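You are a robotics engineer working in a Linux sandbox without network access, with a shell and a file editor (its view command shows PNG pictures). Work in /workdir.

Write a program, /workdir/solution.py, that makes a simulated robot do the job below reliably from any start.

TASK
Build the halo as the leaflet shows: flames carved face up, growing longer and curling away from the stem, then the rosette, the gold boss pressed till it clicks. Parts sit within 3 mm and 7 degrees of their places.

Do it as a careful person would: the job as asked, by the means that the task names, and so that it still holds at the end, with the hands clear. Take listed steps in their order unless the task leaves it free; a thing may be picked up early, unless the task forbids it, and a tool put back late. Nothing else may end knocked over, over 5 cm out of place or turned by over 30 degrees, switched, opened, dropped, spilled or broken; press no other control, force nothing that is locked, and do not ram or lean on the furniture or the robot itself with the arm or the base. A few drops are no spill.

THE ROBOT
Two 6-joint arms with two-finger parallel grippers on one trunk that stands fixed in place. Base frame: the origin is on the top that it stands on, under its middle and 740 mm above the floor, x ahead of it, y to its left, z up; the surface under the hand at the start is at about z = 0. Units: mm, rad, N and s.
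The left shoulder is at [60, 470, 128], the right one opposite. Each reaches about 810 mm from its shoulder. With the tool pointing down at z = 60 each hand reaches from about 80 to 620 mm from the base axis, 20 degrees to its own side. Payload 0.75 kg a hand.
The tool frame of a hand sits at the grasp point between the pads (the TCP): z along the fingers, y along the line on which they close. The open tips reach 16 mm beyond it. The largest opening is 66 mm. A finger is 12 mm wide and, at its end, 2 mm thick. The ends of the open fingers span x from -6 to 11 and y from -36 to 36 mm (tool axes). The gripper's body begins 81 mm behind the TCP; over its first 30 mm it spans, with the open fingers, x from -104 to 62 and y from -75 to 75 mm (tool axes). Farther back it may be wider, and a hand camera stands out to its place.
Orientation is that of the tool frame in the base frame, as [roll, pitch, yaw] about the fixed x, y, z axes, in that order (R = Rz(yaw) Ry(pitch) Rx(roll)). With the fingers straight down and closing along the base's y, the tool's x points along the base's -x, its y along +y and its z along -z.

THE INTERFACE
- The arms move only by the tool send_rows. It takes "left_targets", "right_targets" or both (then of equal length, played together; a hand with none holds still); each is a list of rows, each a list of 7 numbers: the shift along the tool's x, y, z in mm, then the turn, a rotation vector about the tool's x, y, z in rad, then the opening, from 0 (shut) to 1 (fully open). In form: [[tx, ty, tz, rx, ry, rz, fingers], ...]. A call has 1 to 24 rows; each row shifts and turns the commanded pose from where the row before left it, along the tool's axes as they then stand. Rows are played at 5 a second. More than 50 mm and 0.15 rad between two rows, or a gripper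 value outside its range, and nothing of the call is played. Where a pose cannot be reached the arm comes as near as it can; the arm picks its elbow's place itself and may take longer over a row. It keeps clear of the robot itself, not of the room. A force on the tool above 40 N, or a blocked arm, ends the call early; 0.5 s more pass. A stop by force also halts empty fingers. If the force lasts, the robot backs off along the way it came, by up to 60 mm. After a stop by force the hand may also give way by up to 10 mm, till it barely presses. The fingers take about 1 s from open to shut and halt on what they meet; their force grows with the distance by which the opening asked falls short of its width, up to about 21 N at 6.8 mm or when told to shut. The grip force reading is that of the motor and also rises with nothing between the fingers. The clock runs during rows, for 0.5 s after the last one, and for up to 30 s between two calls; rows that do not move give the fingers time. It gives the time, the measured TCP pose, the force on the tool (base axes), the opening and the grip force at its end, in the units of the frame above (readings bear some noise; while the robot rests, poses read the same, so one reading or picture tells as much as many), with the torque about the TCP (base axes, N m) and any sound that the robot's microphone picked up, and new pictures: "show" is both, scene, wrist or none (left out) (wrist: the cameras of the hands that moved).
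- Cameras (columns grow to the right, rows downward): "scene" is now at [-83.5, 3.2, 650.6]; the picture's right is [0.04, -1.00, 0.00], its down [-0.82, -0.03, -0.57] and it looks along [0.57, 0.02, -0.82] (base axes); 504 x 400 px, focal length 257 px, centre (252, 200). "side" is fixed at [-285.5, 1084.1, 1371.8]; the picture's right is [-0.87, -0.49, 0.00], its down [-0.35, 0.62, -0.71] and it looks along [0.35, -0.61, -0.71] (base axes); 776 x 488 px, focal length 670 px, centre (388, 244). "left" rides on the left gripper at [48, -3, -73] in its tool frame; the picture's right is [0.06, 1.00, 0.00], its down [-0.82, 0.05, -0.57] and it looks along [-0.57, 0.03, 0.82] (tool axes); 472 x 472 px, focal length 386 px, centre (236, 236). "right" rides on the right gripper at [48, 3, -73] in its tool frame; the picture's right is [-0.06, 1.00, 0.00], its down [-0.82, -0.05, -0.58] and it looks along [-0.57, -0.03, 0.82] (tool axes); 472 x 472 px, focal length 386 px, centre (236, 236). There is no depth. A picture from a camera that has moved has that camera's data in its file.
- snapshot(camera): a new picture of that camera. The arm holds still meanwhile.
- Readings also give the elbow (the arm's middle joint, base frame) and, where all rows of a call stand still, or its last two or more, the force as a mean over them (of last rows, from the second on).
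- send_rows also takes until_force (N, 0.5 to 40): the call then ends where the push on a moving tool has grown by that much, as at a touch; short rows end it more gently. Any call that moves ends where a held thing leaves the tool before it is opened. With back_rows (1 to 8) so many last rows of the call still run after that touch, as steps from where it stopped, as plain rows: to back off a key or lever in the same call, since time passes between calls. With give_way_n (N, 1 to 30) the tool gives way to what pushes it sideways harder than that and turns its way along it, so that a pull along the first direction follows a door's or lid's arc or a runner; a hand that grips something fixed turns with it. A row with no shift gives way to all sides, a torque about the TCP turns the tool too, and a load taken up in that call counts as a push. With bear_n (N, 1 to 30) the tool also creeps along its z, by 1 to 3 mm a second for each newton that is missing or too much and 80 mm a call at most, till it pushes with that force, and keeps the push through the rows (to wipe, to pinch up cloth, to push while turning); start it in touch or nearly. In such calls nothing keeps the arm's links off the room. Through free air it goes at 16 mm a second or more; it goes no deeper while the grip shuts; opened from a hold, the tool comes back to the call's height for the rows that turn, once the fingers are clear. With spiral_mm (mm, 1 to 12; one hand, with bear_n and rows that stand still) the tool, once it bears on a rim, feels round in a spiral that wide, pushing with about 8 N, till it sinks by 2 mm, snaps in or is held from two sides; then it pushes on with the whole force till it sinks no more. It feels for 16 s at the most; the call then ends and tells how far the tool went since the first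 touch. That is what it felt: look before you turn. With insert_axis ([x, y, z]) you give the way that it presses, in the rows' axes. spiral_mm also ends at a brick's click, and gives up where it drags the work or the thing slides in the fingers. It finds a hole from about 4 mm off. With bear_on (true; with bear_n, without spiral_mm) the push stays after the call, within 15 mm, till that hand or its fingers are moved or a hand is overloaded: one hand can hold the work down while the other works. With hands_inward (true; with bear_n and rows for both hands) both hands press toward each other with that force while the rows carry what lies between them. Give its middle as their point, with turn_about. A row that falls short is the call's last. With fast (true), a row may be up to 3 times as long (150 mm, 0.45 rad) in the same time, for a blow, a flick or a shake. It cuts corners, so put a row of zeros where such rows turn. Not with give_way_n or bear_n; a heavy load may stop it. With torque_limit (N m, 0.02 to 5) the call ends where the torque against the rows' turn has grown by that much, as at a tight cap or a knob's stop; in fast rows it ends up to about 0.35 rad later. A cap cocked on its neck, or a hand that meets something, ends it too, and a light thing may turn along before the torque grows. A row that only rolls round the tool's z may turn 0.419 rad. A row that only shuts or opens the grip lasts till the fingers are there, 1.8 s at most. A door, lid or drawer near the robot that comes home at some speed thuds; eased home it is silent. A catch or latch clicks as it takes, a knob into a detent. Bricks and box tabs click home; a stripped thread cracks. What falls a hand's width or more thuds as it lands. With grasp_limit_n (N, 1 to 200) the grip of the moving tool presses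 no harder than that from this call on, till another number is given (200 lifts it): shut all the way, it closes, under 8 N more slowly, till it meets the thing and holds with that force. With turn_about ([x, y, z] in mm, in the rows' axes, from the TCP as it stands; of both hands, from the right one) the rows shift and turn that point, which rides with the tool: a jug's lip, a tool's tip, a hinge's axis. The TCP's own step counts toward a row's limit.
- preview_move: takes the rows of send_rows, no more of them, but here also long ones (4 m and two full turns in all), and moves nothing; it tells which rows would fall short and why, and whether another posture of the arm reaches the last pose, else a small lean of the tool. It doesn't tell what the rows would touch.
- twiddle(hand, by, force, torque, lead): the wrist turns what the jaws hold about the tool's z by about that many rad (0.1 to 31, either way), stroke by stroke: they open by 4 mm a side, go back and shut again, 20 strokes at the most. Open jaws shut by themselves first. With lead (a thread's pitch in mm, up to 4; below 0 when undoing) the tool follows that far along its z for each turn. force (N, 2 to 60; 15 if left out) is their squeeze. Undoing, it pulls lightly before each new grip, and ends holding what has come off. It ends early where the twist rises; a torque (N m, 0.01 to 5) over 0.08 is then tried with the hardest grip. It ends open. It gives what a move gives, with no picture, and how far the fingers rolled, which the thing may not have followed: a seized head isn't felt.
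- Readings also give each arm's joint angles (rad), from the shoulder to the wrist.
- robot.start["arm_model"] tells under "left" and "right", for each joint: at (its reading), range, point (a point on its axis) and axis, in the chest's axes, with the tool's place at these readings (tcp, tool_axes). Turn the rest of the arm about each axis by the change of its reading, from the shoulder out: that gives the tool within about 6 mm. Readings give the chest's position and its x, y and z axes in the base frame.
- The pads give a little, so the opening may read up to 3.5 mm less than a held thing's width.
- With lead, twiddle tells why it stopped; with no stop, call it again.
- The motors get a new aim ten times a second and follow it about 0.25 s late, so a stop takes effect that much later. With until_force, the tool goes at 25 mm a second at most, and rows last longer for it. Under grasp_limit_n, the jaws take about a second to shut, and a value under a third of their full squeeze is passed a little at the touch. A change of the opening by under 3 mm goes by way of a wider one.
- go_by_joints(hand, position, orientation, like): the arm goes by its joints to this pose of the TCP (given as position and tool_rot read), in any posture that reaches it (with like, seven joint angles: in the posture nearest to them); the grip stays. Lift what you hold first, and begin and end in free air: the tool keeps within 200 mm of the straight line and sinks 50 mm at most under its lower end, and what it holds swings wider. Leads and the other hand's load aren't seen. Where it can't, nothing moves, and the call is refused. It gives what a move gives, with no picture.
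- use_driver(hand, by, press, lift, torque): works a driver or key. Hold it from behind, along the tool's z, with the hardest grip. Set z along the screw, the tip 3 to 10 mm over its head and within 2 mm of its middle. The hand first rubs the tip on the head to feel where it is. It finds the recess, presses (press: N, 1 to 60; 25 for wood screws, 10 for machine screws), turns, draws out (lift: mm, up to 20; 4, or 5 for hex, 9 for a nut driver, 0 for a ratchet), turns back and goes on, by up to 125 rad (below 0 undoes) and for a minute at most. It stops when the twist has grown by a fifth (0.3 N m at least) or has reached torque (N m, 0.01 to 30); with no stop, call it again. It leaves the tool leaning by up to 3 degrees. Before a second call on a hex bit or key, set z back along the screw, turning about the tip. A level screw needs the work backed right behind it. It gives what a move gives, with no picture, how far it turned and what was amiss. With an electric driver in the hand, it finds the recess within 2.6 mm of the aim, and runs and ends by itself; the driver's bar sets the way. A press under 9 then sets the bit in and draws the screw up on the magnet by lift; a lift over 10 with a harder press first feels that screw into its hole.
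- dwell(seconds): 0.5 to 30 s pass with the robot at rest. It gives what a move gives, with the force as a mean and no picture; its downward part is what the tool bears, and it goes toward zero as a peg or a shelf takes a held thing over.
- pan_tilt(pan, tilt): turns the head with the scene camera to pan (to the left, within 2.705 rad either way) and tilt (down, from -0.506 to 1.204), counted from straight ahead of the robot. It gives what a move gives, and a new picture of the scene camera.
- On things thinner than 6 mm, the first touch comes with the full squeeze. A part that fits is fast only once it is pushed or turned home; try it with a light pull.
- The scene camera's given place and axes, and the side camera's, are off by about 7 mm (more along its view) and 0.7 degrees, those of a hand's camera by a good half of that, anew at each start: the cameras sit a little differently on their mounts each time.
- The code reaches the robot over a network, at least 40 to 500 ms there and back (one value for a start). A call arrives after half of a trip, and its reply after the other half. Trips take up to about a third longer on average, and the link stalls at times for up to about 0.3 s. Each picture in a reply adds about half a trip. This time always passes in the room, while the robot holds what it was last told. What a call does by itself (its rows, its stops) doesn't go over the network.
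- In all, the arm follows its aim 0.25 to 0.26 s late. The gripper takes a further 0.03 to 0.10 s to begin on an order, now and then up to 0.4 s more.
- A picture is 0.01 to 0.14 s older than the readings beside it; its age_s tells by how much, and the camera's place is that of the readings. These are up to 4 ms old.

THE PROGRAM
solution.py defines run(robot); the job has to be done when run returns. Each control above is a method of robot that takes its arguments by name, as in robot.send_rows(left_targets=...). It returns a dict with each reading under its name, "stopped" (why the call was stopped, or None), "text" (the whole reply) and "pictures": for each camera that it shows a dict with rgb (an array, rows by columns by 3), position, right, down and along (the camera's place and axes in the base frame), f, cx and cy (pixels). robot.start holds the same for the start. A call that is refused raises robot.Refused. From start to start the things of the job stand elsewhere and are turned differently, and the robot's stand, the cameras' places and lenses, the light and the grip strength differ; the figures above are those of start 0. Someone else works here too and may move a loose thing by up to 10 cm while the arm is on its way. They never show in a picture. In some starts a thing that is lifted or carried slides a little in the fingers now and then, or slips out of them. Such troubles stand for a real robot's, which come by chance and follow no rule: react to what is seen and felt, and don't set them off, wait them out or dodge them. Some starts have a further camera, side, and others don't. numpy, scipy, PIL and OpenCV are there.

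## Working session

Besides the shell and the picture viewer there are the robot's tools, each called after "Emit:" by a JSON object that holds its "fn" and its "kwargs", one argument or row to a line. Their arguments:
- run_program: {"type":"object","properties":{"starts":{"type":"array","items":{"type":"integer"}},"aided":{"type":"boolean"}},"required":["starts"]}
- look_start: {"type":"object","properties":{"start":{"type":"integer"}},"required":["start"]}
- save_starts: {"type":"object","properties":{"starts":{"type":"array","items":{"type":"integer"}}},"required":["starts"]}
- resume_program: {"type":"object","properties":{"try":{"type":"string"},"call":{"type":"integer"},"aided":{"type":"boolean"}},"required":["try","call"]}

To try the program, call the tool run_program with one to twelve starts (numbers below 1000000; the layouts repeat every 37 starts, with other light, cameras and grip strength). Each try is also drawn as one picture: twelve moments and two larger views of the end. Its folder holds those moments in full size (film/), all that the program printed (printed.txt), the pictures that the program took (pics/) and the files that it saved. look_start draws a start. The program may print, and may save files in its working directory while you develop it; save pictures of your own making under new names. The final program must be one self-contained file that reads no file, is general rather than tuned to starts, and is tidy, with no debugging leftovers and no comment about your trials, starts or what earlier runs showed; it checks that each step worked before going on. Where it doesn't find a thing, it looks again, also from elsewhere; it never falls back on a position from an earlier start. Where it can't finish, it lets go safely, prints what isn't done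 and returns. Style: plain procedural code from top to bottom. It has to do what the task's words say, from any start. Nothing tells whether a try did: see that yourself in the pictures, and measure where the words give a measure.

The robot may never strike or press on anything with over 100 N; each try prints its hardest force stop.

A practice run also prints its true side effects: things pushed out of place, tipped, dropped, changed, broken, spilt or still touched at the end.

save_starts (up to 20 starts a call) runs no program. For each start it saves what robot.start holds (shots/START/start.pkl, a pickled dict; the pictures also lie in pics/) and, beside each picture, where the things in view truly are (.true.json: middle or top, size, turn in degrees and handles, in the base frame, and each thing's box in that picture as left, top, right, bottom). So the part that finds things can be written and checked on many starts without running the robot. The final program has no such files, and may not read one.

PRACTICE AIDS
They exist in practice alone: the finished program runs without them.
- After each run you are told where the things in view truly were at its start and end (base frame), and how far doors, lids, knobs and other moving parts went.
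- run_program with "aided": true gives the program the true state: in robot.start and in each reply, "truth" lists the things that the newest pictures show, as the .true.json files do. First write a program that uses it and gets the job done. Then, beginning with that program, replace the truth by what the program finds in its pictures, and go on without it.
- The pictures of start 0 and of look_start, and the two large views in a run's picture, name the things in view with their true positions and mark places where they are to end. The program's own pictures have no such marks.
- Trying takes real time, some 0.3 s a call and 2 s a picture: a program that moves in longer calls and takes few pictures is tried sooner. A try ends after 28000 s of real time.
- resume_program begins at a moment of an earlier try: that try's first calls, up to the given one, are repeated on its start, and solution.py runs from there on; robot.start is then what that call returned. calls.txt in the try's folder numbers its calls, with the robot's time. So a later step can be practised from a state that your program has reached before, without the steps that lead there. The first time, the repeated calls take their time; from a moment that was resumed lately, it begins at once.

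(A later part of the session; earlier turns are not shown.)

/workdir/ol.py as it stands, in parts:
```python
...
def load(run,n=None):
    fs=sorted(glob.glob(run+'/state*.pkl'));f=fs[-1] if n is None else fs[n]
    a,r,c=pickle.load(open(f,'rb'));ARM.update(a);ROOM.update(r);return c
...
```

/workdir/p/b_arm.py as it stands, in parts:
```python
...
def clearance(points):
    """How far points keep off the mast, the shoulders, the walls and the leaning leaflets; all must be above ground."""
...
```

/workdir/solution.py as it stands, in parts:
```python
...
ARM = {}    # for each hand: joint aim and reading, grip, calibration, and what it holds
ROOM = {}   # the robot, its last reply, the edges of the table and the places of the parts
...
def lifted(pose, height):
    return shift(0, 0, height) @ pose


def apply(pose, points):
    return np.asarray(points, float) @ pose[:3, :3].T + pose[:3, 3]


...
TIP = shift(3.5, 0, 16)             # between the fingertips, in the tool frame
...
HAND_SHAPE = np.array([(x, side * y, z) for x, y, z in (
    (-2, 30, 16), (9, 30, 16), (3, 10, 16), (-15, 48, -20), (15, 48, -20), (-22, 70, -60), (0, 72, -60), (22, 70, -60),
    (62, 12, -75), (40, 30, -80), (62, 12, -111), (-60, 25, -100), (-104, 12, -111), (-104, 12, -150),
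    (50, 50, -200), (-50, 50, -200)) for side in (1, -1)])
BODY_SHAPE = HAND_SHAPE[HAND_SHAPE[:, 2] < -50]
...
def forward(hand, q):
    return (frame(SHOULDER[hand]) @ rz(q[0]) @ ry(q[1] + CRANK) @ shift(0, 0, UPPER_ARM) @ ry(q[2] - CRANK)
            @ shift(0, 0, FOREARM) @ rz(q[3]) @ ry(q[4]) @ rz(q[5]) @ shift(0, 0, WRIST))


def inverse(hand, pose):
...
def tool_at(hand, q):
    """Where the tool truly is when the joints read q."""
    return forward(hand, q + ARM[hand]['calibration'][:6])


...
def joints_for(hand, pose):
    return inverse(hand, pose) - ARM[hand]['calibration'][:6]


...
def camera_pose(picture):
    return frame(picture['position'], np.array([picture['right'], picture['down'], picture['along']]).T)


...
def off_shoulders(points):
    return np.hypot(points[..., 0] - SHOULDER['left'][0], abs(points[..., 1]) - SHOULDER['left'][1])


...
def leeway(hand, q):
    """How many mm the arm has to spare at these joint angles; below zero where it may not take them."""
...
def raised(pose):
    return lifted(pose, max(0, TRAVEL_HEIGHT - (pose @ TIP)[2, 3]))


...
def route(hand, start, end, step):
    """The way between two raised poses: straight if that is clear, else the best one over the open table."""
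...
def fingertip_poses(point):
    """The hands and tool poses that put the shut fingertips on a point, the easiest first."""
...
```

```bash
cd /workdir && ls runs/043_start222/pics | grep -E "^2(1[4-9]|2|3|4|5|6|7|8)[0-9]?_.*png" | tr '\n' ' '; python3 - <<'E'
import cv2,numpy as np,glob
a=cv2.imread('/workdir/start0/pics/000_side.png')
cv2.imwrite('/workdir/v/side.png',cv2.resize(a,None,fx=1.8,fy=1.8,interpolation=cv2.INTER_CUBIC))
E
```

```text
214_right.png 215_right.png 216_right.png 217_right.png 222_right.png 223_right.png 224_right.png 225_right.png 226_right.png 227_right.png 228_right.png 232_right.png 234_scene.png 236_left.png 239_left.png 240_left.png 245_left.png 246_left.png 248_left.png 249_left.png 252_left.png 254_scene.png 256_left.png 258_scene.png 260_left.png 267_scene.png 269_left.png 270_left.png 271_left.png 272_left.png 273_left.png 277_scene.png 279_left.png 281_left.png 282_left.png 283_left.png 284_left.png 288_scene.png 
```

View /workdir/v/side.png

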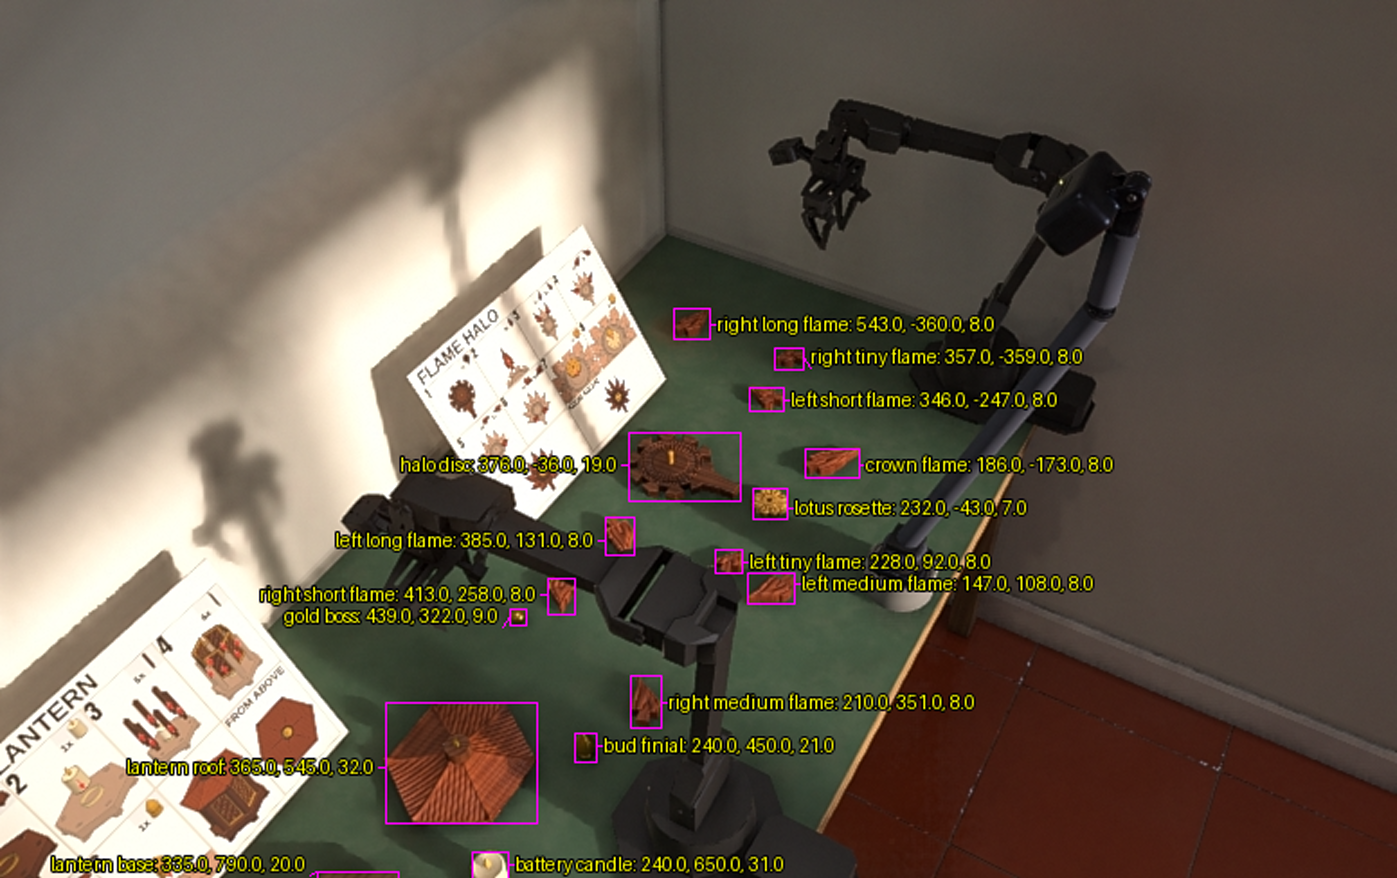

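```bash
cd /workdir && cat > /tmp/an.py <<'E'
import pickle,re,numpy as np
from scipy.optimize import minimize
from solution import *
d=pickle.load(open('/workdir/runs/044_start1/prev.pkl','rb'))
bad=np.array(['fall short' in t for q,l,t in d])
P=np.array([forward('left',q) for q,l,t in d])
def seg(a,b,n): return [np.array(a)+(np.array(b)-np.array(a))*t for t in np.linspace(0,1,n)]
def shape(v):
    y1,y2,y3,x2,x3=v
    pts=[]
    for s in (1,-1):
        for t in (1,-1):
            pts+=seg((3.5+5.5*t,s*y1,16),(t*x2,s*y2,-20),4)+seg((t*x2,s*y2,-20),(t*x3,s*y3,-60),4)[1:]
        pts+=[(x,s*y,z) for x,y,z in BODY_SHAPE[::2] if z<-70]
    return np.array(pts)
def clear(v,P=P):
    f0,f1,f2,h,tr,th,slope=v[:7]
    W=np.einsum('nij,kj->nki',P[:,:3,:3],shape(v[7:12]))+P[:,None,:3,3]
    x,y,z=W[...,0]-60,abs(W[...,1]-470),W[...,2]
    a=v[12]
    side=np.maximum.reduce([x-f0,x*np.cos(a)+y*np.sin(a)-f1,y-f2])
    dz=z-h
    c=np.where((side>0)&(dz>0),np.hypot(side,dz),np.maximum(side,dz))
    r=np.hypot(x,y)-tr; dz=z-th
    c2=np.where((r>0)&(dz>0),np.hypot(r,dz),np.maximum(r,dz))
    return np.minimum(c,c2).min(1)-v[13]
def loss(v): 
    c=clear(v); s=np.where(bad,c,-c)/1.5
    return np.logaddexp(0,s).sum()+0.002*((v-v0)**2).sum()
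best=None
for a in (0.8,1.05):
  v0=np.array([100,100,100,60,70,80,0,30,48,70,15,22,a,20.])
  r=minimize(loss,v0,method='Powell',options=dict(maxfev=5000,xtol=.05,ftol=1e-4))
  c=clear(r.x); print(r.x.round(2),round(r.fun,1),'err',((c<0)!=bad).sum(),'max bad',np.sort(c[bad])[-6:].round(1),'min ok',np.sort(c[~bad])[:6].round(1))
E
python3 /tmp/an.py
```

```text
[88.56 92.39 90.71 67.68 69.93 79.95 -0.   38.44 51.02 74.04 22.54 21.08
  1.06 15.52] 140.0 err 49 max bad [4.6 4.6 5.  5.1 5.1 5.4] min ok [-8.4 -7.  -6.9 -6.9 -6.4 -6.3]
[86.78 91.01 88.77 66.72 69.73 79.75  0.   38.49 51.   74.09 22.72 20.98
  1.05 17.32] 140.2 err 52 max bad [4.5 4.7 5.1 5.2 5.3 5.4] min ok [-8.8 -7.  -6.8 -6.6 -6.5 -6.3]
```

```bash
cd /workdir && cat > /tmp/an2.py <<'E'
import pickle,json,numpy as np
from solution import *
np.set_printoptions(suppress=True,precision=2,linewidth=160)
a,r,_=pickle.load(open('/workdir/runs/043_start222/state210.pkl','rb'));ARM.update(a);ROOM.update(r)
import glob
for f in sorted(glob.glob('/workdir/runs/043_start222/pics/2[5-9]*_left.json')):
    j=json.load(open(f)); 
    T=camera_pose(j)@inv(ARM['left']['mount']); q=inverse('left',T)
    tip=(tool_at('left',q)@TIP)[:3,3]
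    if off_shoulders(tip)<135: print(f[-14:],tip,q,round(leeway('left',q),1)); last=q if tip[2]>94 and tip[0]<148 else last
def block(p):
    x,y,z=p[:,0]-60,abs(abs(p[:,1])-470),p[:,2]-68
    side=np.maximum(x,0.5*x+0.866*y)-90
    return np.hypot(np.maximum(side,0),np.maximum(z,0))+np.minimum(np.maximum(side,z),0)
print(ARM['left']['calibration'])
for k,(hand,pose) in zip(range(5),fingertip_poses(np.array([160.1,391,14]))):
    q=joints_for(hand,pose); print(k,hand,q,round(leeway(hand,q),1), block(apply(pose,HAND_SHAPE)).min().round(1))
    up,above=last,joints_for(hand,raised(lifted(pose,25)))
    for q in route(hand,up,above,42)[:8]:
        W=apply(tool_at(hand,q),HAND_SHAPE);b=block(W);print('    ',(tool_at(hand,q)@TIP)[:3,3],q,round(leeway(hand,q),1),b.min().round(1),HAND_SHAPE[b.argmin()])
E
python3 /tmp/an2.py 2>&1 | head -70
```

```text
/260_left.json [160.36 401.97  95.61] [-0.64 -0.3   2.39  0.08  1.54  0.03] 18.8
Traceback (most recent call last):
  File "/tmp/an2.py", line 10, in <module>
    if off_shoulders(tip)<135: print(f[-14:],tip,q,round(leeway('left',q),1)); last=q if tip[2]>94 and tip[0]<148 else last
                                                                                                                       ^^^^
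NameError: name 'last' is not defined. Did you mean: 'list'?
```

```bash
cd /workdir && sed -i 's/^import glob/import glob; last=None/' /tmp/an2.py && python3 /tmp/an2.py 2>&1 | head -70
```

```text
/260_left.json [160.36 401.97  95.61] [-0.64 -0.3   2.39  0.08  1.54  0.03] 18.8
/269_left.json [147.33 405.34  94.28] [-0.67 -0.53  2.5   0.08  1.46  0.04] 6.2
/270_left.json [149.74 402.54  83.69] [-0.77 -0.43  2.5   0.12  1.43  0.12] 4.2
/271_left.json [149.81 402.51  83.66] [-0.77 -0.43  2.49  0.12  1.43  0.12] 4.1
/272_left.json [150.07 402.27  83.76] [-0.77 -0.43  2.49  0.12  1.43  0.12] 4.5
/273_left.json [150.22 402.12  83.87] [-0.77 -0.43  2.49  0.12  1.43  0.12] 4.7
/279_left.json [147.1  405.03  94.05] [-0.68 -0.53  2.5   0.08  1.46  0.04] 6.1
/282_left.json [164.88 388.02  61.03] [-0.94 -0.16  2.42  0.23  1.44 -2.71] 11.7
/283_left.json [164.65 388.22  60.85] [-0.94 -0.16  2.42  0.23  1.44 -2.71] 11.4
/284_left.json [164.53 388.33  60.74] [-0.94 -0.16  2.42  0.23  1.44 -2.71] 11.3
/290_left.json [146.6  403.93  94.72] [-0.69 -0.53  2.5   0.08  1.46  0.04] 6.5
/298_left.json [147.18 404.31  94.17] [-0.69 -0.52  2.5   0.08  1.46  0.03] 6.7
[ 0.03 -0.01  0.01 -0.08  0.01 -0.03  2.96  0.62 -9.48 -0.    0.   -0.  ]
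0 left [-0.73 -0.34  2.66  0.1   1.01 -0.02] 4.3 24.5
     [160.1 391.   62. ] [-0.73 -0.48  2.57  0.09  1.24 -0.01] 24.7 24.5 [ 9 30 16]
1 left [-1.04 -0.21  2.62  0.31  1.09 -0.46] 9.4 24.4
     [151.44 400.06  83.18] [-0.81 -0.48  2.52  0.15  1.4  -0.11] 12.1 20.8 [ 3 10 16]
     [155.74 395.66  72.44] [-0.93 -0.43  2.53  0.22  1.35 -0.26] 17.7 20.3 [ 3 10 16]
     [160.1 391.   62. ] [-1.04 -0.36  2.54  0.29  1.31 -0.41] 23.4 24.8 [ 9 30 16]
2 left [-0.74 -0.15  2.55  0.11  1.13 -0.04] 24.8 24.9
     [160.1 391.   62. ] [-0.74 -0.29  2.48  0.1   1.35 -0.03] 24.8 24.9 [ 9 30 16]
3 left [-0.73 -0.15  2.56  0.11  1.13 -0.83] 4.1 2.2
     [148.92 402.51  89.62] [-0.69 -0.49  2.5   0.08  1.44 -0.09] 6.6 23.5 [ 3 10 16]
     [150.7  400.66  85.05] [-0.7  -0.46  2.5   0.09  1.42 -0.21] 5.7 20.5 [ 3 10 16]
     [152.52 398.78  80.47] [-0.71 -0.43  2.5   0.09  1.41 -0.34] 5.0 18.1 [ 3 10 16]
     [154.36 396.87  75.88] [-0.71 -0.39  2.49  0.1   1.39 -0.46] 4.4 16.0 [ 9 30 16]
     [156.24 394.93  71.27] [-0.72 -0.36  2.49  0.1   1.38 -0.58] 4.2 12.4 [ 9 30 16]
     [158.15 392.97  66.64] [-0.73 -0.33  2.48  0.1   1.36 -0.7 ] 4.2 8.8 [ 9 30 16]
     [160.1 391.   62. ] [-0.73 -0.29  2.48  0.11  1.35 -0.82] 4.6 5.1 [ 9 30 16]
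4 left [-0.76 -0.15  2.56  0.1   1.13  0.75] 4.4 13.0
     [149.03 402.64  89.59] [-0.7  -0.49  2.5   0.08  1.44  0.13] 5.8 23.7 [ 3 10 16]
     [150.88 400.9   85.01] [-0.71 -0.46  2.5   0.09  1.42  0.24] 5.0 21.5 [ 3 10 16]
     [152.74 399.08  80.42] [-0.72 -0.43  2.5   0.09  1.41  0.34] 4.3 21.0 [ 3 10 16]
     [154.6  397.18  75.83] [-0.73 -0.39  2.49  0.09  1.39  0.44] 3.9 19.2 [  9 -30  16]
     [156.45 395.2   71.23] [-0.74 -0.36  2.49  0.09  1.38  0.55] 3.7 16.5 [  9 -30  16]
     [158.29 393.14  66.62] [-0.75 -0.33  2.48  0.1   1.36  0.65] 3.9 14.5 [  9 -30  16]
     [160.1 391.   62. ] [-0.76 -0.29  2.48  0.1   1.35  0.76] 4.4 13.3 [  9 -30  16]
```

```bash
cd /workdir && cat >> /tmp/an2.py <<'E'
print('-----')
for q in ([-0.77,-0.43,2.49,0.12,1.43,0.12],[-0.94,-0.16,2.42,0.23,1.44,-2.71],[-0.71,-0.41,2.5,0.1,1.40,-0.4],[-0.67,-0.53,2.5,0.08,1.46,0.04]):
    q=np.array(q);print(q,leeway('left',q))
    for nm,T in (('true',tool_at('left',q)),('nominal',forward('left',q))):
        W=apply(T,HAND_SHAPE);c=np.array([clearance(w[None]) for w in W]);b=block(W)
        print('  ',nm,(T@TIP)[:3,3],'clear',[(HAND_SHAPE[i].tolist(),round(c[i]),round(off_shoulders(W[i])),round(W[i,2])) for i in c.argsort()[:2]],'block',[(HAND_SHAPE[i].tolist(),round(b[i])) for i in b.argsort()[:2]])
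E
python3 /tmp/an2.py 2>&1 | sed -n '/-----/,$p'; grep -n "266 \|^26[5-7]" runs/043_start222/printed.txt | head; grep -rn "hand on the robot" runs/*/log.txt | cut -c1-120 | head
```

```text
-----
[-0.77 -0.43  2.49  0.12  1.43  0.12] 6.466694736152306
   true [150.91 400.42  83.78] clear [([9, -30, 16], 6, 107, 86), ([3, -10, 16], 12, 113, 84)] block [([3, 10, 16], 21), ([3, -10, 16], 24)]
   nominal [162.94 406.45  84.53] clear [([9, -30, 16], 7, 108, 85), ([3, -10, 16], 17, 118, 84)] block [([9, -30, 16], 22), ([3, -10, 16], 24)]
[-0.94 -0.16  2.42  0.23  1.44 -2.71] 12.073826094816681
   true [164.47 387.1   61.34] clear [([-2, 30, 16], 12, 113, 67), ([9, 30, 16], 20, 121, 61)] block [([-2, 30, 16], 21), ([9, 30, 16], 30)]
   nominal [177.61 389.05  62.37] clear [([-2, 30, 16], 18, 119, 67), ([-15, 48, -20], 22, 117, 106)] block [([-2, 30, 16], 23), ([9, 30, 16], 31)]
[-0.71 -0.41  2.5   0.1   1.4  -0.4 ] 2.9265707776445424
   true [152.52 400.13  77.01] clear [([9, 30, 16], 3, 104, 84), ([3, 10, 16], 12, 113, 78)] block [([3, 10, 16], 15), ([9, 30, 16], 17)]
   nominal [163.77 407.08  77.32] clear [([9, 30, 16], 14, 115, 85), ([3, 10, 16], 20, 121, 79)] block [([3, 10, 16], 21), ([3, -10, 16], 24)]
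[-0.67 -0.53  2.5   0.08  1.46  0.04] 5.695709731197539
   true [147.58 406.13  94.88] clear [([9, -30, 16], 6, 107, 96), ([9, 30, 16], 7, 108, 96)] block [([3, 10, 16], 27), ([3, -10, 16], 30)]
   nominal [158.61 413.95  95.38] clear [([9, -30, 16], 4, 105, 95), ([3, -10, 16], 11, 112, 95)] block [([3, -10, 16], 29), ([9, -30, 16], 30)]
runs/043_start222/log.txt:832:266 l t872 [153.9 398.2  79.2] F [6.4, -4.6, -2.5] op 0.1   STOP stopped in row 4 (left ha
```

```bash
cd /workdir && cat > /tmp/an.py <<'E'
import pickle,re,numpy as np,itertools
from solution import *
d=pickle.load(open('/workdir/runs/044_start1/prev.pkl','rb'))
bad=np.array(['fall short' in t for q,l,t in d]);L=np.array([l for q,l,t in d])
P=np.array([forward('left',q) for q,l,t in d])
extra=np.array([(x,s*y,z) for s in(1,-1) for x,y,z in((-9,40,-2),(12,40,-2),(-18,60,-40),(18,60,-40))])
for nm,shape in (('plain',HAND_SHAPE),('dense',np.r_[HAND_SHAPE,extra])):
    W=np.array([apply(T,shape) for T in P]);x,y,z=W[...,0]-60,abs(W[...,1]-470),W[...,2]
    res=[]
    for ap,h,ymax in itertools.product((84,88,92,96,100),(60,64,68,72,76,80),(90,96,120)):
        side=np.maximum.reduce([x-ap,0.5*abs(x)+0.866*y-ap,y-ymax]);dz=z-h
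        c=(np.hypot(np.maximum(side,0),np.maximum(dz,0))+np.minimum(np.maximum(side,dz),0)).min(1)
        th=np.sort(c[bad])[-5]
        res.append((int(((c<=th)&~bad).sum()),round(float(th),1),round(float(c[bad].max()),1),ap,h,ymax))
    res.sort(); print(nm); [print(r) for r in res[:5]];[print(r) for r in [r for r in res if r[5]==120][:5]]
E
python3 /tmp/an.py
```

```text
plain
(125, 32.4, 36.7, 88, 60, 90)
(128, 31.2, 36.7, 88, 64, 90)
(134, 36.0, 40.7, 84, 60, 90)
(136, 23.3, 27.4, 100, 64, 96)
(136, 26.2, 29.0, 96, 64, 96)
(150, 35.3, 40.7, 84, 60, 120)
(152, 27.3, 32.7, 92, 64, 120)
(153, 25.5, 33.2, 88, 76, 120)
(156, 30.7, 37.2, 84, 72, 120)
(157, 32.4, 36.7, 88, 60, 120)
dense
(98, 18.7, 24.5, 96, 72, 96)
(101, 20.6, 25.4, 96, 68, 96)
(101, 26.9, 32.9, 88, 68, 90)
(105, 25.5, 30.2, 88, 72, 90)
(107, 24.8, 29.4, 92, 68, 90)
(131, 14.1, 18.9, 100, 76, 120)
(131, 18.7, 24.5, 96, 72, 120)
(132, 26.9, 32.9, 88, 68, 120)
(134, 17.5, 21.6, 96, 76, 120)
(134, 25.5, 30.2, 88, 72, 120)
```

```bash
cd /workdir && awk -v a=524 -v b=562 '/^[0-9]+ /{n=$1} n>=a&&n<=b' runs/043_start222/log.txt | grep -v -E "miss|^   " | cut -c1-170; grep -h -A0 "pressed" runs/03[6-9]*/log.txt runs/041*/log.txt 2>/dev/null | grep -v boss | wc -l; grep -n "def seating" -A22 p/d_find.py
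```

```text
524 l t1715 [198.3   4.2  31. ] F [0.8, -1.1, 10.4] op 20.8  STOP? HEARD snap  
## 524 bear 6 True [198.3   4.2  31. ] [0.8, -1.1, 10.4]
525 l t1716 [198.1   4.7  31. ] F [-1.6, 7.7, -1.2] op 20.8    
526 l t1718 [197.8   4.8  30.9] F [0.8, 0.1, 1.0] op 27.6    
527 l t1721 [196.7   6.3  74.2] F [0.7, -0.1, -5.9] op 27.6 P   
## 527 seated boss 135 0.89 [-0.2 0.2 0.9 | -0.3 2.2 -0.5]
## 527 saved boss done
528 l t1725 [192.9  32.  127.7] F [-4.6, 15.9, -4.6] op 65.8 P   
## 528 seated crown flame 23 0.96 [0.2 -0.6 0.5 | -3.6 1.1 0.1]
## 528 seated left long flame 169 0.98 [-0.6 -0.5 1.4 | -2.8 4.2 -0.1]
## 528 seated right long flame 39 0.95 [-0.2 -0.1 -0.9 | 0.9 0.2 -0.2]
## 528 seated left medium flame 112 0.99 [-0.4 0.3 3.4 | 0.9 0.2 0.6]
## 528 seated right medium flame 163 0.97 [-1.8 0.0 2.9 | -1.6 -0.5 -0.6]
## 528 seated left short flame 82 0.96 [-0.1 0.2 0.0 | 0.3 -0.8 -0.6]
## 528 seated right short flame 149 0.96 [-0.3 0.0 0.4 | -1.4 2.0 -1.0]
## 528 seated left tiny flame 116 0.94 [-0.5 -0.1 1.0 | 0.5 1.8 0.1]
## 528 seated right tiny flame 58 0.88 [-0.5 -0.4 0.7 | -2.9 4.8 -0.8]
## 528 seated rosette 126 0.85 [0.1 -0.0 -0.1 | -0.8 -0.2 0.5]
529 l t1732 [315.8 451.1 213.2] F [7.4, -1.6, 2.0] op 65.8    
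530 r t1733 [ 313.1 -449.8  213.5] F [1.8, 0.6, 2.1] op 57.7    
531 r t1738 [194.  -22.6 127.3] F [-4.0, -18.5, -4.5] op 65.5 P   
## 531 seated left medium flame 166 0.96 [-2.4 -0.3 4.1 | -0.8 3.7 1.0]
## 531 seated right medium flame 134 0.97 [-0.6 0.2 2.3 | 1.1 1.9 -0.7]
532 r t1744 [ 315.9 -450.5  211.7] F [6.7, 1.4, 1.6] op 65.5    
533 l t1744 [314.3 451.4 213. ] F [4.4, -0.9, 3.1] op 65.8    
534 l t1750 [200.4  82.6  45.9] F [-0.3, -1.1, 4.2] op 56.7 P   
## 534 seated left medium flame 142 0.99 [-0.6 -0.0 1.8 | -0.1 0.5 0.3]
535 l t1754 [198.2  62.1  44.6] F [0.6, -1.5, 3.9] op 0.0 P   
536 l t1755 [198.   62.5  22.9] F [-1.0, -1.5, 4.0] op 0.0    
537 l t1758 [198.4  61.   16.6] F [-2.2, 4.9, 20.4] op 0.0    
## 537 pressed left medium flame [-0.8 -1.3 1.2 | -0.8 -0.3 -0.1]
538 l t1760 [198.9  64.1  39.1] F [0.2, -0.3, -6.5] op 0.0    
539 l t1762 [200.6  83.5  45.2] F [4.1, -11.1, -2.2] op 57.0 P   
## 539 seated left medium flame 139 0.97 [-0.6 -0.1 1.7 | -0.4 0.7 0.1]
540 l t1766 [198.   60.8  45.5] F [0.2, -1.2, 4.1] op 0.3 P   
541 l t1768 [200.2  61.   23.7] F [0.9, -1.6, 4.4] op 0.3    
542 l t1772 [200.8  57.9  16.8] F [-2.1, 3.1, 29.3] op 0.3    
## 542 pressed left medium flame [1.2 -3.3 1.1 | -1.3 -0.5 0.1]
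543 l t1774 [199.4  62.5  39.7] F [-0.5, -1.0, -6.4] op 0.3    
544 l t1776 [199.8  83.3  44.4] F [3.2, -11.4, -2.0] op 57.3 P   
## 544 seated left medium flame 139 0.99 [-0.6 0.2 1.6 | 0.2 0.4 0.2]
545 l t1780 [198.5  58.1  45.9] F [0.8, -2.0, 4.2] op 0.2 P   
546 l t1782 [199.7  58.2  23.2] F [-0.6, 0.5, 3.1] op 0.2    
547 l t1786 [201.7  52.8  17.2] F [0.7, -1.6, -0.4] op 0.2   STOP stopped in row 15 (left hand): the force on the tool passed its limit at 45 N (the readings are from aft
## 547 pressed left medium flame [0.9 -5.1 1.6 | -2.3 -1.0 -0.1]
548 l t1788 [201.5  57.7  45.7] F [-0.7, 0.5, -5.1] op 0.2    
549 l t1790 [201.   83.4  49.9] F [4.4, -12.1, -1.9] op 56.9 P   
## 549 seated left medium flame 136 0.98 [-0.4 0.3 1.7 | 0.3 0.2 0.3]
550 l t1795 [316.5 450.8 214. ] F [2.7, -0.1, -5.0] op 56.9    
551 r t1796 [ 313.7 -450.9  212.6] F [-0.1, 0.1, -2.2] op 65.5    
552 r t1801 [243.  -66.5  46.5] F [1.0, 1.4, 4.2] op 56.7 P   
## 552 seated right medium flame 143 1.0 [-0.1 0.1 1.3 | 0.1 0.6 -0.6]
553 r t1805 [230.7 -50.7  44.7] F [-0.5, 1.1, 3.9] op 0.1 P   
554 r t1807 [232.5 -50.   24.1] F [0.8, 2.2, 5.0] op 0.1    
555 r t1810 [233.4 -50.2  15. ] F [1.5, 3.2, 15.9] op 0.1    
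## 555 pressed right medium flame [1.1 0.6 -0.4 | 0.7 -0.5 -0.0]
556 r t1812 [231.9 -51.7  39.5] F [-0.4, -0.1, -7.7] op 0.1    
557 r t1815 [241.9 -66.7  45.4] F [5.1, 11.9, -1.7] op 56.8 P   
## 557 seated right medium flame 139 0.99 [-0.3 0.1 1.3 | 0.1 0.3 -0.7]
558 r t1819 [ 315.7 -449.7  212.4] F [7.9, 1.4, 2.9] op 56.8    
## 558 TRUE crown flame [-0.4 0.8 0.0 | 0.0 0.0 0.0] tilt 0 [0.0, 16.0]
## 558 TRUE left long flame [0.2 0.8 0.0 | 0.0 0.0 0.0] tilt 0 [0.0, 16.0]
## 558 TRUE right long flame [-0.3 1.9 0.0 | 0.0 0.0 0.0] tilt 0 [0.0, 16.0]
## 558 TRUE left medium flame [0.1 1.0 0.0 | 0.0 0.0 0.0] tilt 0 [0.0, 16.0]
## 558 TRUE right medium flame [-0.5 0.8 0.0 | 0.0 0.0 0.0] tilt 0 [0.0, 16.0]
## 558 TRUE left short flame [0.4 -0.2 0.0 | 0.0 0.0 0.0] tilt 0 [0.0, 16.0]
## 558 TRUE right short flame [-1.3 0.5 0.0 | 0.0 0.0 0.0] tilt 0 [0.0, 16.0]
## 558 TRUE left tiny flame [0.1 -0.2 0.0 | 0.0 0.0 0.0] tilt 0 [0.0, 16.0]
## 558 TRUE right tiny flame [-0.6 -0.1 0.0 | 0.0 0.0 0.0] tilt 0 [0.0, 16.0]
## 558 TRUE rosette [0.2 0.8 0.0 | 0.0 0.0 1.0] tilt 0 [16.0, 29.0]
## 558 TRUE boss [0.2 0.8 0.0 | -0.0 -0.0 -22.0] tilt 0 [29.0, 46.0]
## 558 END real 1773 s cpu 188 s
207
239:def seating(view, name):
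240-    """How much too high a part stands in its place; None if the view does not show it there."""
241-    (view, hidden), place = background(view, name), place_of(name, ROOM['at'][DISC])
242-    spread = (2, 2, 4, 0.06, 0.08, 0.06) if name in FLAMES else (1, 1, 4, 0.03, 0.03, 0.1)
243-    found = max((fit(view, PART[name], place, spread, (16, 12, 8, 5, 3, 2, 2), hidden, lifted(place, height))
244-                 for height in (0, 7)), key=lambda result: result['count'])
245-    error = twist(inv(place) @ found['pose'])
246-    say('seated', name, found['count'], round(found['share'], 2), show6(error)) #dbg
247-    square = norm(error[3:5]) < 0.15 and (abs(error[5]) < 0.1 or name == BOSS)
248-    return error[2] if good(found) and norm(error[:2]) < 4 and square else None
249-
250-
251-def seek(view, name, place):
252-    """Searches a view for a lost part: in its slot, against other parts, or on top of the halo. Gives form and pose."""
253-    (tuned_view, known), home = background(view, name), place_of(name, ROOM['at'][DISC])
254-    height = seating(view, name) if norm(gap(ROOM['last'][name], home)[:2]) < 15 else None
255-    if height is not None:
256-        return name, lifted(home, max(height, 0))
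257-    found = make_out(tuned_view, forms_of([name]), known)
258-    for form in (name, name + ' face down'):
259-        if found is None and name in FLAMES and norm(place - middle(DISC)) < 200:
260-            pose = trace(view, form, middle(DISC), 130, np.arange(0, 2 * np.pi, np.pi / 40))
261-            found = None if pose is None else (form, pose)
```

```bash
cd /workdir && for f in runs/03[0-9]*/log.txt runs/041*/log.txt; do grep -h -B2 -A5 "## [0-9]* pressed .*\(flame\|rosette\)" $f 2>/dev/null | grep -E "^[0-9]+ [lr] |pressed|seated" | awk '/pressed/{print prev; print} /seated/{print} {prev=$0}' | cut -c1-110; done | head -90
```

```text
271 l t950 [150.   21.4  15.7] F [0.1, 1.1, 18.0] op 0.0    
## 271 pressed left tiny flame [1.8 -0.0 -0.1 | -0.6 -0.3 0.1]
166 r t599 [252.8 -21.6  16. ] F [0.5, 1.6, 17.4] op 0.0    
## 166 pressed right long flame [1.0 1.3 -0.0 | 0.6 -0.3 -0.0]
214 l t753 [232.8 -53.1  17.4] F [2.7, -6.1, 16.0] op 0.0    
## 214 pressed right medium flame [0.7 -1.9 0.6 | -0.6 -0.3 -0.2]
285 l t992 [148.   13.8  16.9] F [-0.3, 1.2, 17.2] op 0.1    
## 285 pressed left tiny flame [0.3 -2.2 0.7 | -0.9 0.1 0.3]
372 l t1290 [202.6  41.8  17.1] F [-1.7, 4.6, 19.0] op 0.0    
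## 372 pressed left medium flame [0.7 -1.3 1.3 | -0.7 -0.1 -0.0]
103 r t392 [245.7  48.9  15.8] F [3.2, 6.7, 16.3] op 0.1    
## 103 pressed crown flame [0.9 1.0 -0.7 | 0.5 -0.0 0.1]
291 l t1040 [245.8 -46.   18.2] F [-4.5, 12.4, 12.8] op 0.0    
## 291 pressed right short flame [1.1 -0.9 1.3 | -0.8 -0.1 0.1]
253 r t858 [169.7  47.4  16.1] F [-2.4, -9.2, 13.7] op 0.1    
## 253 pressed left short flame [0.4 0.6 0.1 | 0.3 -0.2 0.0]
324 r t1086 [150.5  21.5  16.2] F [-0.8, -0.6, 17.0] op 0.0    
## 324 pressed left tiny flame [0.3 1.0 0.0 | 0.7 -0.2 0.1]
267 l t932 [143.3 -15.4  17.8] F [-1.0, -0.3, 16.0] op 0.0    
## 267 pressed left tiny flame [0.3 -1.0 0.8 | -0.8 -0.3 0.1]
108 r t427 [277.1  17.   16.2] F [-1.5, -3.4, 13.9] op 0.0    
## 108 pressed crown flame [0.7 0.1 0.2 | 0.4 -0.3 -0.2]
200 l t756 [257.3 -46.1  15.9] F [0.1, 1.2, 14.3] op 0.0    
## 200 pressed right medium flame [-0.1 -0.1 -0.3 | -0.6 -0.3 0.1]
266 r t972 [187.9  46.6  15.4] F [-1.8, -3.2, 14.8] op 0.3    
## 266 pressed left short flame [0.8 0.5 -0.1 | 0.5 -0.3 0.1]
96 r t377 [253.8  22.   16.9] F [0.1, 3.2, 16.4] op 0.1    
## 96 pressed crown flame [0.9 3.0 0.8 | 0.7 -0.3 0.2]
286 l t1046 [146.9  17.   16.8] F [-1.9, 8.9, 21.3] op 0.0    
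## 286 pressed left tiny flame [1.8 0.1 0.7 | -1.0 -0.3 0.1]
378 l t1376 [197.1  49.8  16.7] F [-0.6, 3.5, 21.2] op 0.2    
## 378 pressed left medium flame [-0.4 -0.8 0.7 | -0.6 -0.2 -0.1]
383 l t1390 [197.8  47.3  16.5] F [-2.0, 6.4, 26.8] op 0.0    
## 383 pressed left medium flame [-0.0 -2.2 0.6 | -1.2 -0.4 -0.1]
388 l t1405 [200.5  43.   16.3] F [-4.0, 11.2, 34.7] op 0.0    
## 388 pressed left medium flame [1.4 -3.7 0.6 | -2.0 -0.6 -0.2]
307 l t1202 [174.7 -42.8  15.4] F [-0.3, 1.9, 13.3] op 0.0    
## 307 pressed left tiny flame [2.7 -0.7 0.2 | -0.7 -0.2 0.4]
197 l t702 [200.8  54.5  16.3] F [-1.3, 5.7, 18.4] op 0.0    
## 197 pressed left medium flame [0.4 -0.5 -0.3 | -0.6 -0.2 -0.2]
218 l t767 [232.7 -48.9  16.1] F [-5.7, 14.1, 13.3] op 0.0    
## 218 pressed right medium flame [-1.0 -1.4 0.5 | -0.6 -0.2 -0.2]
310 r t1086 [144.3  19.3  15.5] F [0.2, 0.8, 16.1] op 0.0    
## 310 pressed left tiny flame [-0.6 0.5 -0.3 | 0.5 -0.1 0.2]
302 l t1050 [145.5  19.   16.9] F [-1.1, 6.7, 18.5] op 0.1    
## 302 pressed left tiny flame [-0.3 -0.0 0.8 | -0.9 -0.2 0.1]
130 r t487 [202.2  57.8  16.4] F [-0.7, -3.6, 12.4] op 0.1    
## 130 pressed crown flame [0.3 -0.5 -0.1 | 0.3 -0.1 -0.1]
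188 r t678 [236.7  46.4  15.9] F [1.0, 2.9, 16.3] op 0.0    
## 188 pressed right long flame [0.5 1.4 -0.2 | 0.5 -0.3 0.1]
193 r t693 [238.9  48.5  16. ] F [-1.3, -2.7, 20.1] op 0.0    
## 193 pressed right long flame [1.9 1.7 -0.4 | 0.9 -0.4 -0.1]
198 r t708 [240.4  53.3  16. ] F [0.1, 0.5, 24.8] op 0.0    
## 198 pressed right long flame [2.7 3.9 -0.2 | 1.6 -0.5 0.1]
126 l t507 [243.3 -51.9  16.8] F [2.4, -4.6, 16.3] op 0.1    
## 126 pressed left long flame [0.6 -2.4 0.8 | -0.5 -0.3 0.1]
155 r t611 [176.5 -49.2  15.7] F [-0.6, -5.2, 16.5] op 0.2    
## 155 pressed right long flame [0.7 1.2 -0.4 | 0.5 -0.2 -0.2]
185 l t720 [263.8 -25.9  16.9] F [0.4, -1.4, 16.9] op 0.0    
## 185 pressed left medium flame [0.1 -3.0 1.0 | -0.4 -0.1 -0.2]
190 l t734 [264.7 -28.5  16.9] F [0.8, -1.2, 20.9] op 0.0    
## 190 pressed left medium flame [0.7 -4.0 1.2 | -1.1 -0.4 -0.3]
195 l t750 [263.8 -31.1  16.8] F [-1.4, 2.2, 26.9] op 0.0    
## 195 pressed left medium flame [-0.5 -5.9 1.1 | -1.6 -0.6 -0.2]
329 r t1196 [253.4 -18.5  15. ] F [0.8, 2.0, 15.9] op 0.0    
## 329 pressed right tiny flame [0.6 1.1 -0.7 | 0.7 -0.5 -0.1]
202 l t724 [231.6 -47.7  17. ] F [0.7, -4.5, 16.2] op 0.1    
## 202 pressed right medium flame [-0.6 -1.4 0.5 | -0.9 -0.0 -0.4]
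292 l t1034 [150.   22.9  17.1] F [-0.9, 3.5, 20.4] op 0.0    
## 292 pressed left tiny flame [-0.1 1.1 0.7 | -0.7 -0.2 -0.0]
127 r t452 [264.6  21.3  16.1] F [1.5, 1.7, 14.9] op 0.0    
## 127 pressed crown flame [0.9 2.3 -0.1 | 0.9 -0.2 -0.0]
295 l t1002 [235.9 -43.   16.3] F [0.0, 0.8, 16.0] op 0.2    
## 295 pressed right medium flame [-0.1 1.5 1.0 | -0.7 -0.1 -0.1]
362 l t1213 [207.7 -57.5  15.8] F [0.0, -2.7, 16.7] op 0.2    
## 362 pressed right short flame [0.3 0.2 -0.1 | -0.5 -0.1 0.2]
437 r t1464 [172.2 -48.1  16.4] F [-0.8, -2.4, 18.4] op 0.0    
## 437 pressed right tiny flame [-0.9 -1.2 -0.2 | 0.6 -0.3 -0.1]
494 l t1646 [209.5  49.4  16.1] F [-1.6, 6.3, 17.4] op 0.0    
## 494 pressed left medium flame [0.7 0.3 0.8 | -0.5 -0.3 -0.2]
499 l t1660 [210.4  46.4  16.2] F [-2.2, 6.0, 24.6] op 0.0    
## 499 pressed left medium flame [1.1 -2.0 0.5 | -1.3 -0.4 -0.2]
124 r t459 [254.6  11.6  15.7] F [-1.5, -3.3, 13.1] op 0.0    
## 124 pressed crown flame [-1.0 -1.4 -0.2 | 0.1 -0.1 0.4]
335 r t1232 [167.  -44.   16.4] F [-0.4, -4.3, 17.9] op 0.1    
## 335 pressed right tiny flame [1.2 -0.9 0.5 | 0.6 -0.2 0.0]
117 l t421 [143.6 -16.6  15.5] F [0.8, -0.4, 15.8] op 0.1    
## 117 pressed left long flame [1.7 -0.8 -0.4 | -1.1 -0.3 0.2]
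198 l t666 [163.9 -47.7  15.4] F [-0.8, 2.1, 16.3] op 0.2    
## 198 pressed left medium flame [1.2 -0.9 -0.5 | -0.5 -0.4 0.1]
```

```bash
cd /workdir && cat > /tmp/an3.py <<'E'
import glob,re
seqs=[]
for f in sorted(glob.glob('/workdir/runs/0[2-4][0-9]_*/log.txt')):
    if f<'/workdir/runs/026': continue
    cur=[];last=None;prev=''
    for l in open(f):
        m=re.match(r'## (\d+) seated (.*?) (\d+) ([\d.]+) \[(\S+) (\S+) (\S+) ',l)
        if m:
            if cur and cur[0]==m[2] and int(m[1])-last<8: cur.append(float(m[7]))
            else:
                if cur: seqs.append((f[14:26],cur))
                cur=[m[2],float(m[7])]
            last=int(m[1])
        m=re.match(r'## (\d+) pressed',l)
        if m and cur: cur.append('F%s'%re.search(r'F \[.*?,.*?, (.*?)\]',prev)[1])
        if re.match(r'\d+ [lr] ',l): prev=l
for f,c in seqs:
    n=sum(isinstance(x,str) for x in c)-1
    if c[0]!='boss' and (n>=2 or (n==1 and c[1]>3)): print(f,*c)
E
python3 /tmp/an3.py | cut -c1-120 | head -70
```

```text
027_start0/l right tiny flame 3.5 F19.7 0.8
027_start11/ right tiny flame 4.3 F20.2 0.4
027_start24/ right medium flame 4.1 F14.8 1.0
027_start24/ right tiny flame 6.8 F21.5 -0.5
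027_start5/l right long flame 3.1 F16.0 0.6
027_start5/l left medium flame 3.2 F17.9 1.3
028_start10/ right tiny flame 3.8 F17.4 0.2
028_start13/ crown flame 5.0 F15.4 -1.3
028_start13/ left tiny flame 4.5 F17.3 0.1
028_start15/ right tiny flame 3.8 F15.6 0.1
028_start15/ left medium flame 1.7 F17.1 1.5 F23.3 1.2
028_start2/l right tiny flame 3.6 F19.1 0.1
028_start4/l right medium flame 3.3 F16.8 1.3 F19.4 0.9
028_start4/l left tiny flame 4.1 F14.7 0.2
028_start4/l right tiny flame 3.7 F23.4 0.4
028_start7/l left medium flame 4.4 F12.9 1.4 F21.0 1.5 F26.3 1.3
028_start7/l left tiny flame 3.4 F19.2 0.7
028_start7/l right tiny flame 4.7 F15.9 -0.1
028_start8/l crown flame 3.7 F14.8 -0.6
028_start8/l right medium flame 5.1 F17.0 1.1
029_start16/ left long flame 4.1 F14.9 0.1
029_start17/ left tiny flame 3.4 F18.7 -0.0
029_start19/ right short flame 6.1 F15.8 -1.0
029_start22/ right medium flame 3.2 F15.9 0.8
030_start18/ right long flame 5.0 F17.4 0.6
030_start18/ right medium flame 3.4 F16.0 0.5
030_start18/ left tiny flame 3.7 F17.2 -0.3
030_start21/ left tiny flame 3.3 F17.0 -0.1
030_start27/ right medium flame 4.0 F14.3 0.7
030_start27/ left short flame 6.5 F14.8 -0.8
030_start30/ right medium flame 5.3 F13.3 1.2
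031_start17/ left tiny flame 4.5 F18.5 0.0
031_start26/ crown flame 3.4 F12.4 -0.4
031_start26/ right long flame 1.4 F16.3 1.5 F20.1 1.4 F24.8 1.4
031_start33/ left long flame 4.9 F16.3 0.4
031_start33/ left medium flame 7.0 F16.9 1.6 F20.9 1.3 F26.9 1.4
031_start6/l crown flame 5.2 F14.9 -1.3
031_start6/l right medium flame 5.4 F16.0 0.8
031_start6/l right short flame 6.8 F16.7 -1.2
031_start6/l right tiny flame 3.7 F18.4 -0.5
035_start22/ crown flame 4.3 F13.1 -1.1
035_start31/ left medium flame 4.8 F16.3 0.5
035_start32/ crown flame 4.2 F14.9 -0.3
035_start32/ right long flame 3.4 F15.1 0.2
035_start35/ right long flame 5.0 F12.2 0.6
035_start42/ right long flame 3.3 F11.0 -0.2
035_start42/ left medium flame 3.2 F17.8 0.7
035_start48/ crown flame 5.3 F15.7 -1.1
035_start61/ right medium flame 6.0 F17.0 0.9
036_start101 right medium flame 3.4 F11.0 1.2
036_start101 left tiny flame 4.2 F17.9 0.4
036_start102 left tiny flame 5.2 F17.1 -0.0
036_start103 right long flame 3.6 F15.5 0.4
036_start103 left medium flame 3.1 F17.4 0.5
036_start104 right medium flame 3.6 F16.7 0.5
036_start105 left tiny flame 8.4 F15.2 0.7
036_start106 right short flame 3.5 F14.8 -0.3
036_start106 right tiny flame 3.2 F14.3 0.1
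036_start37/ left tiny flame 3.4 F19.5 0.2
036_start37/ right tiny flame 7.2 F17.6 0.3
037_start111 right medium flame 4.1 F16.9 1.1
037_start113 crown flame 3.3 F14.7 -0.9
037_start113 left tiny flame 3.6 F18.5 -0.2
037_start114 right tiny flame 3.4 F20.5 0.1
038_start115 crown flame 3.4 F17.9 -1.4
038_start115 right medium flame 4.7 F15.6 1.1
038_start116 left tiny flame 3.7 F15.5 -0.2
038_start117 right medium flame 3.7 F16.3 0.2
038_start118 left long flame 6.3 F15.7 0.5
039_start118 left long flame 4.0 F11.2 0.5
```

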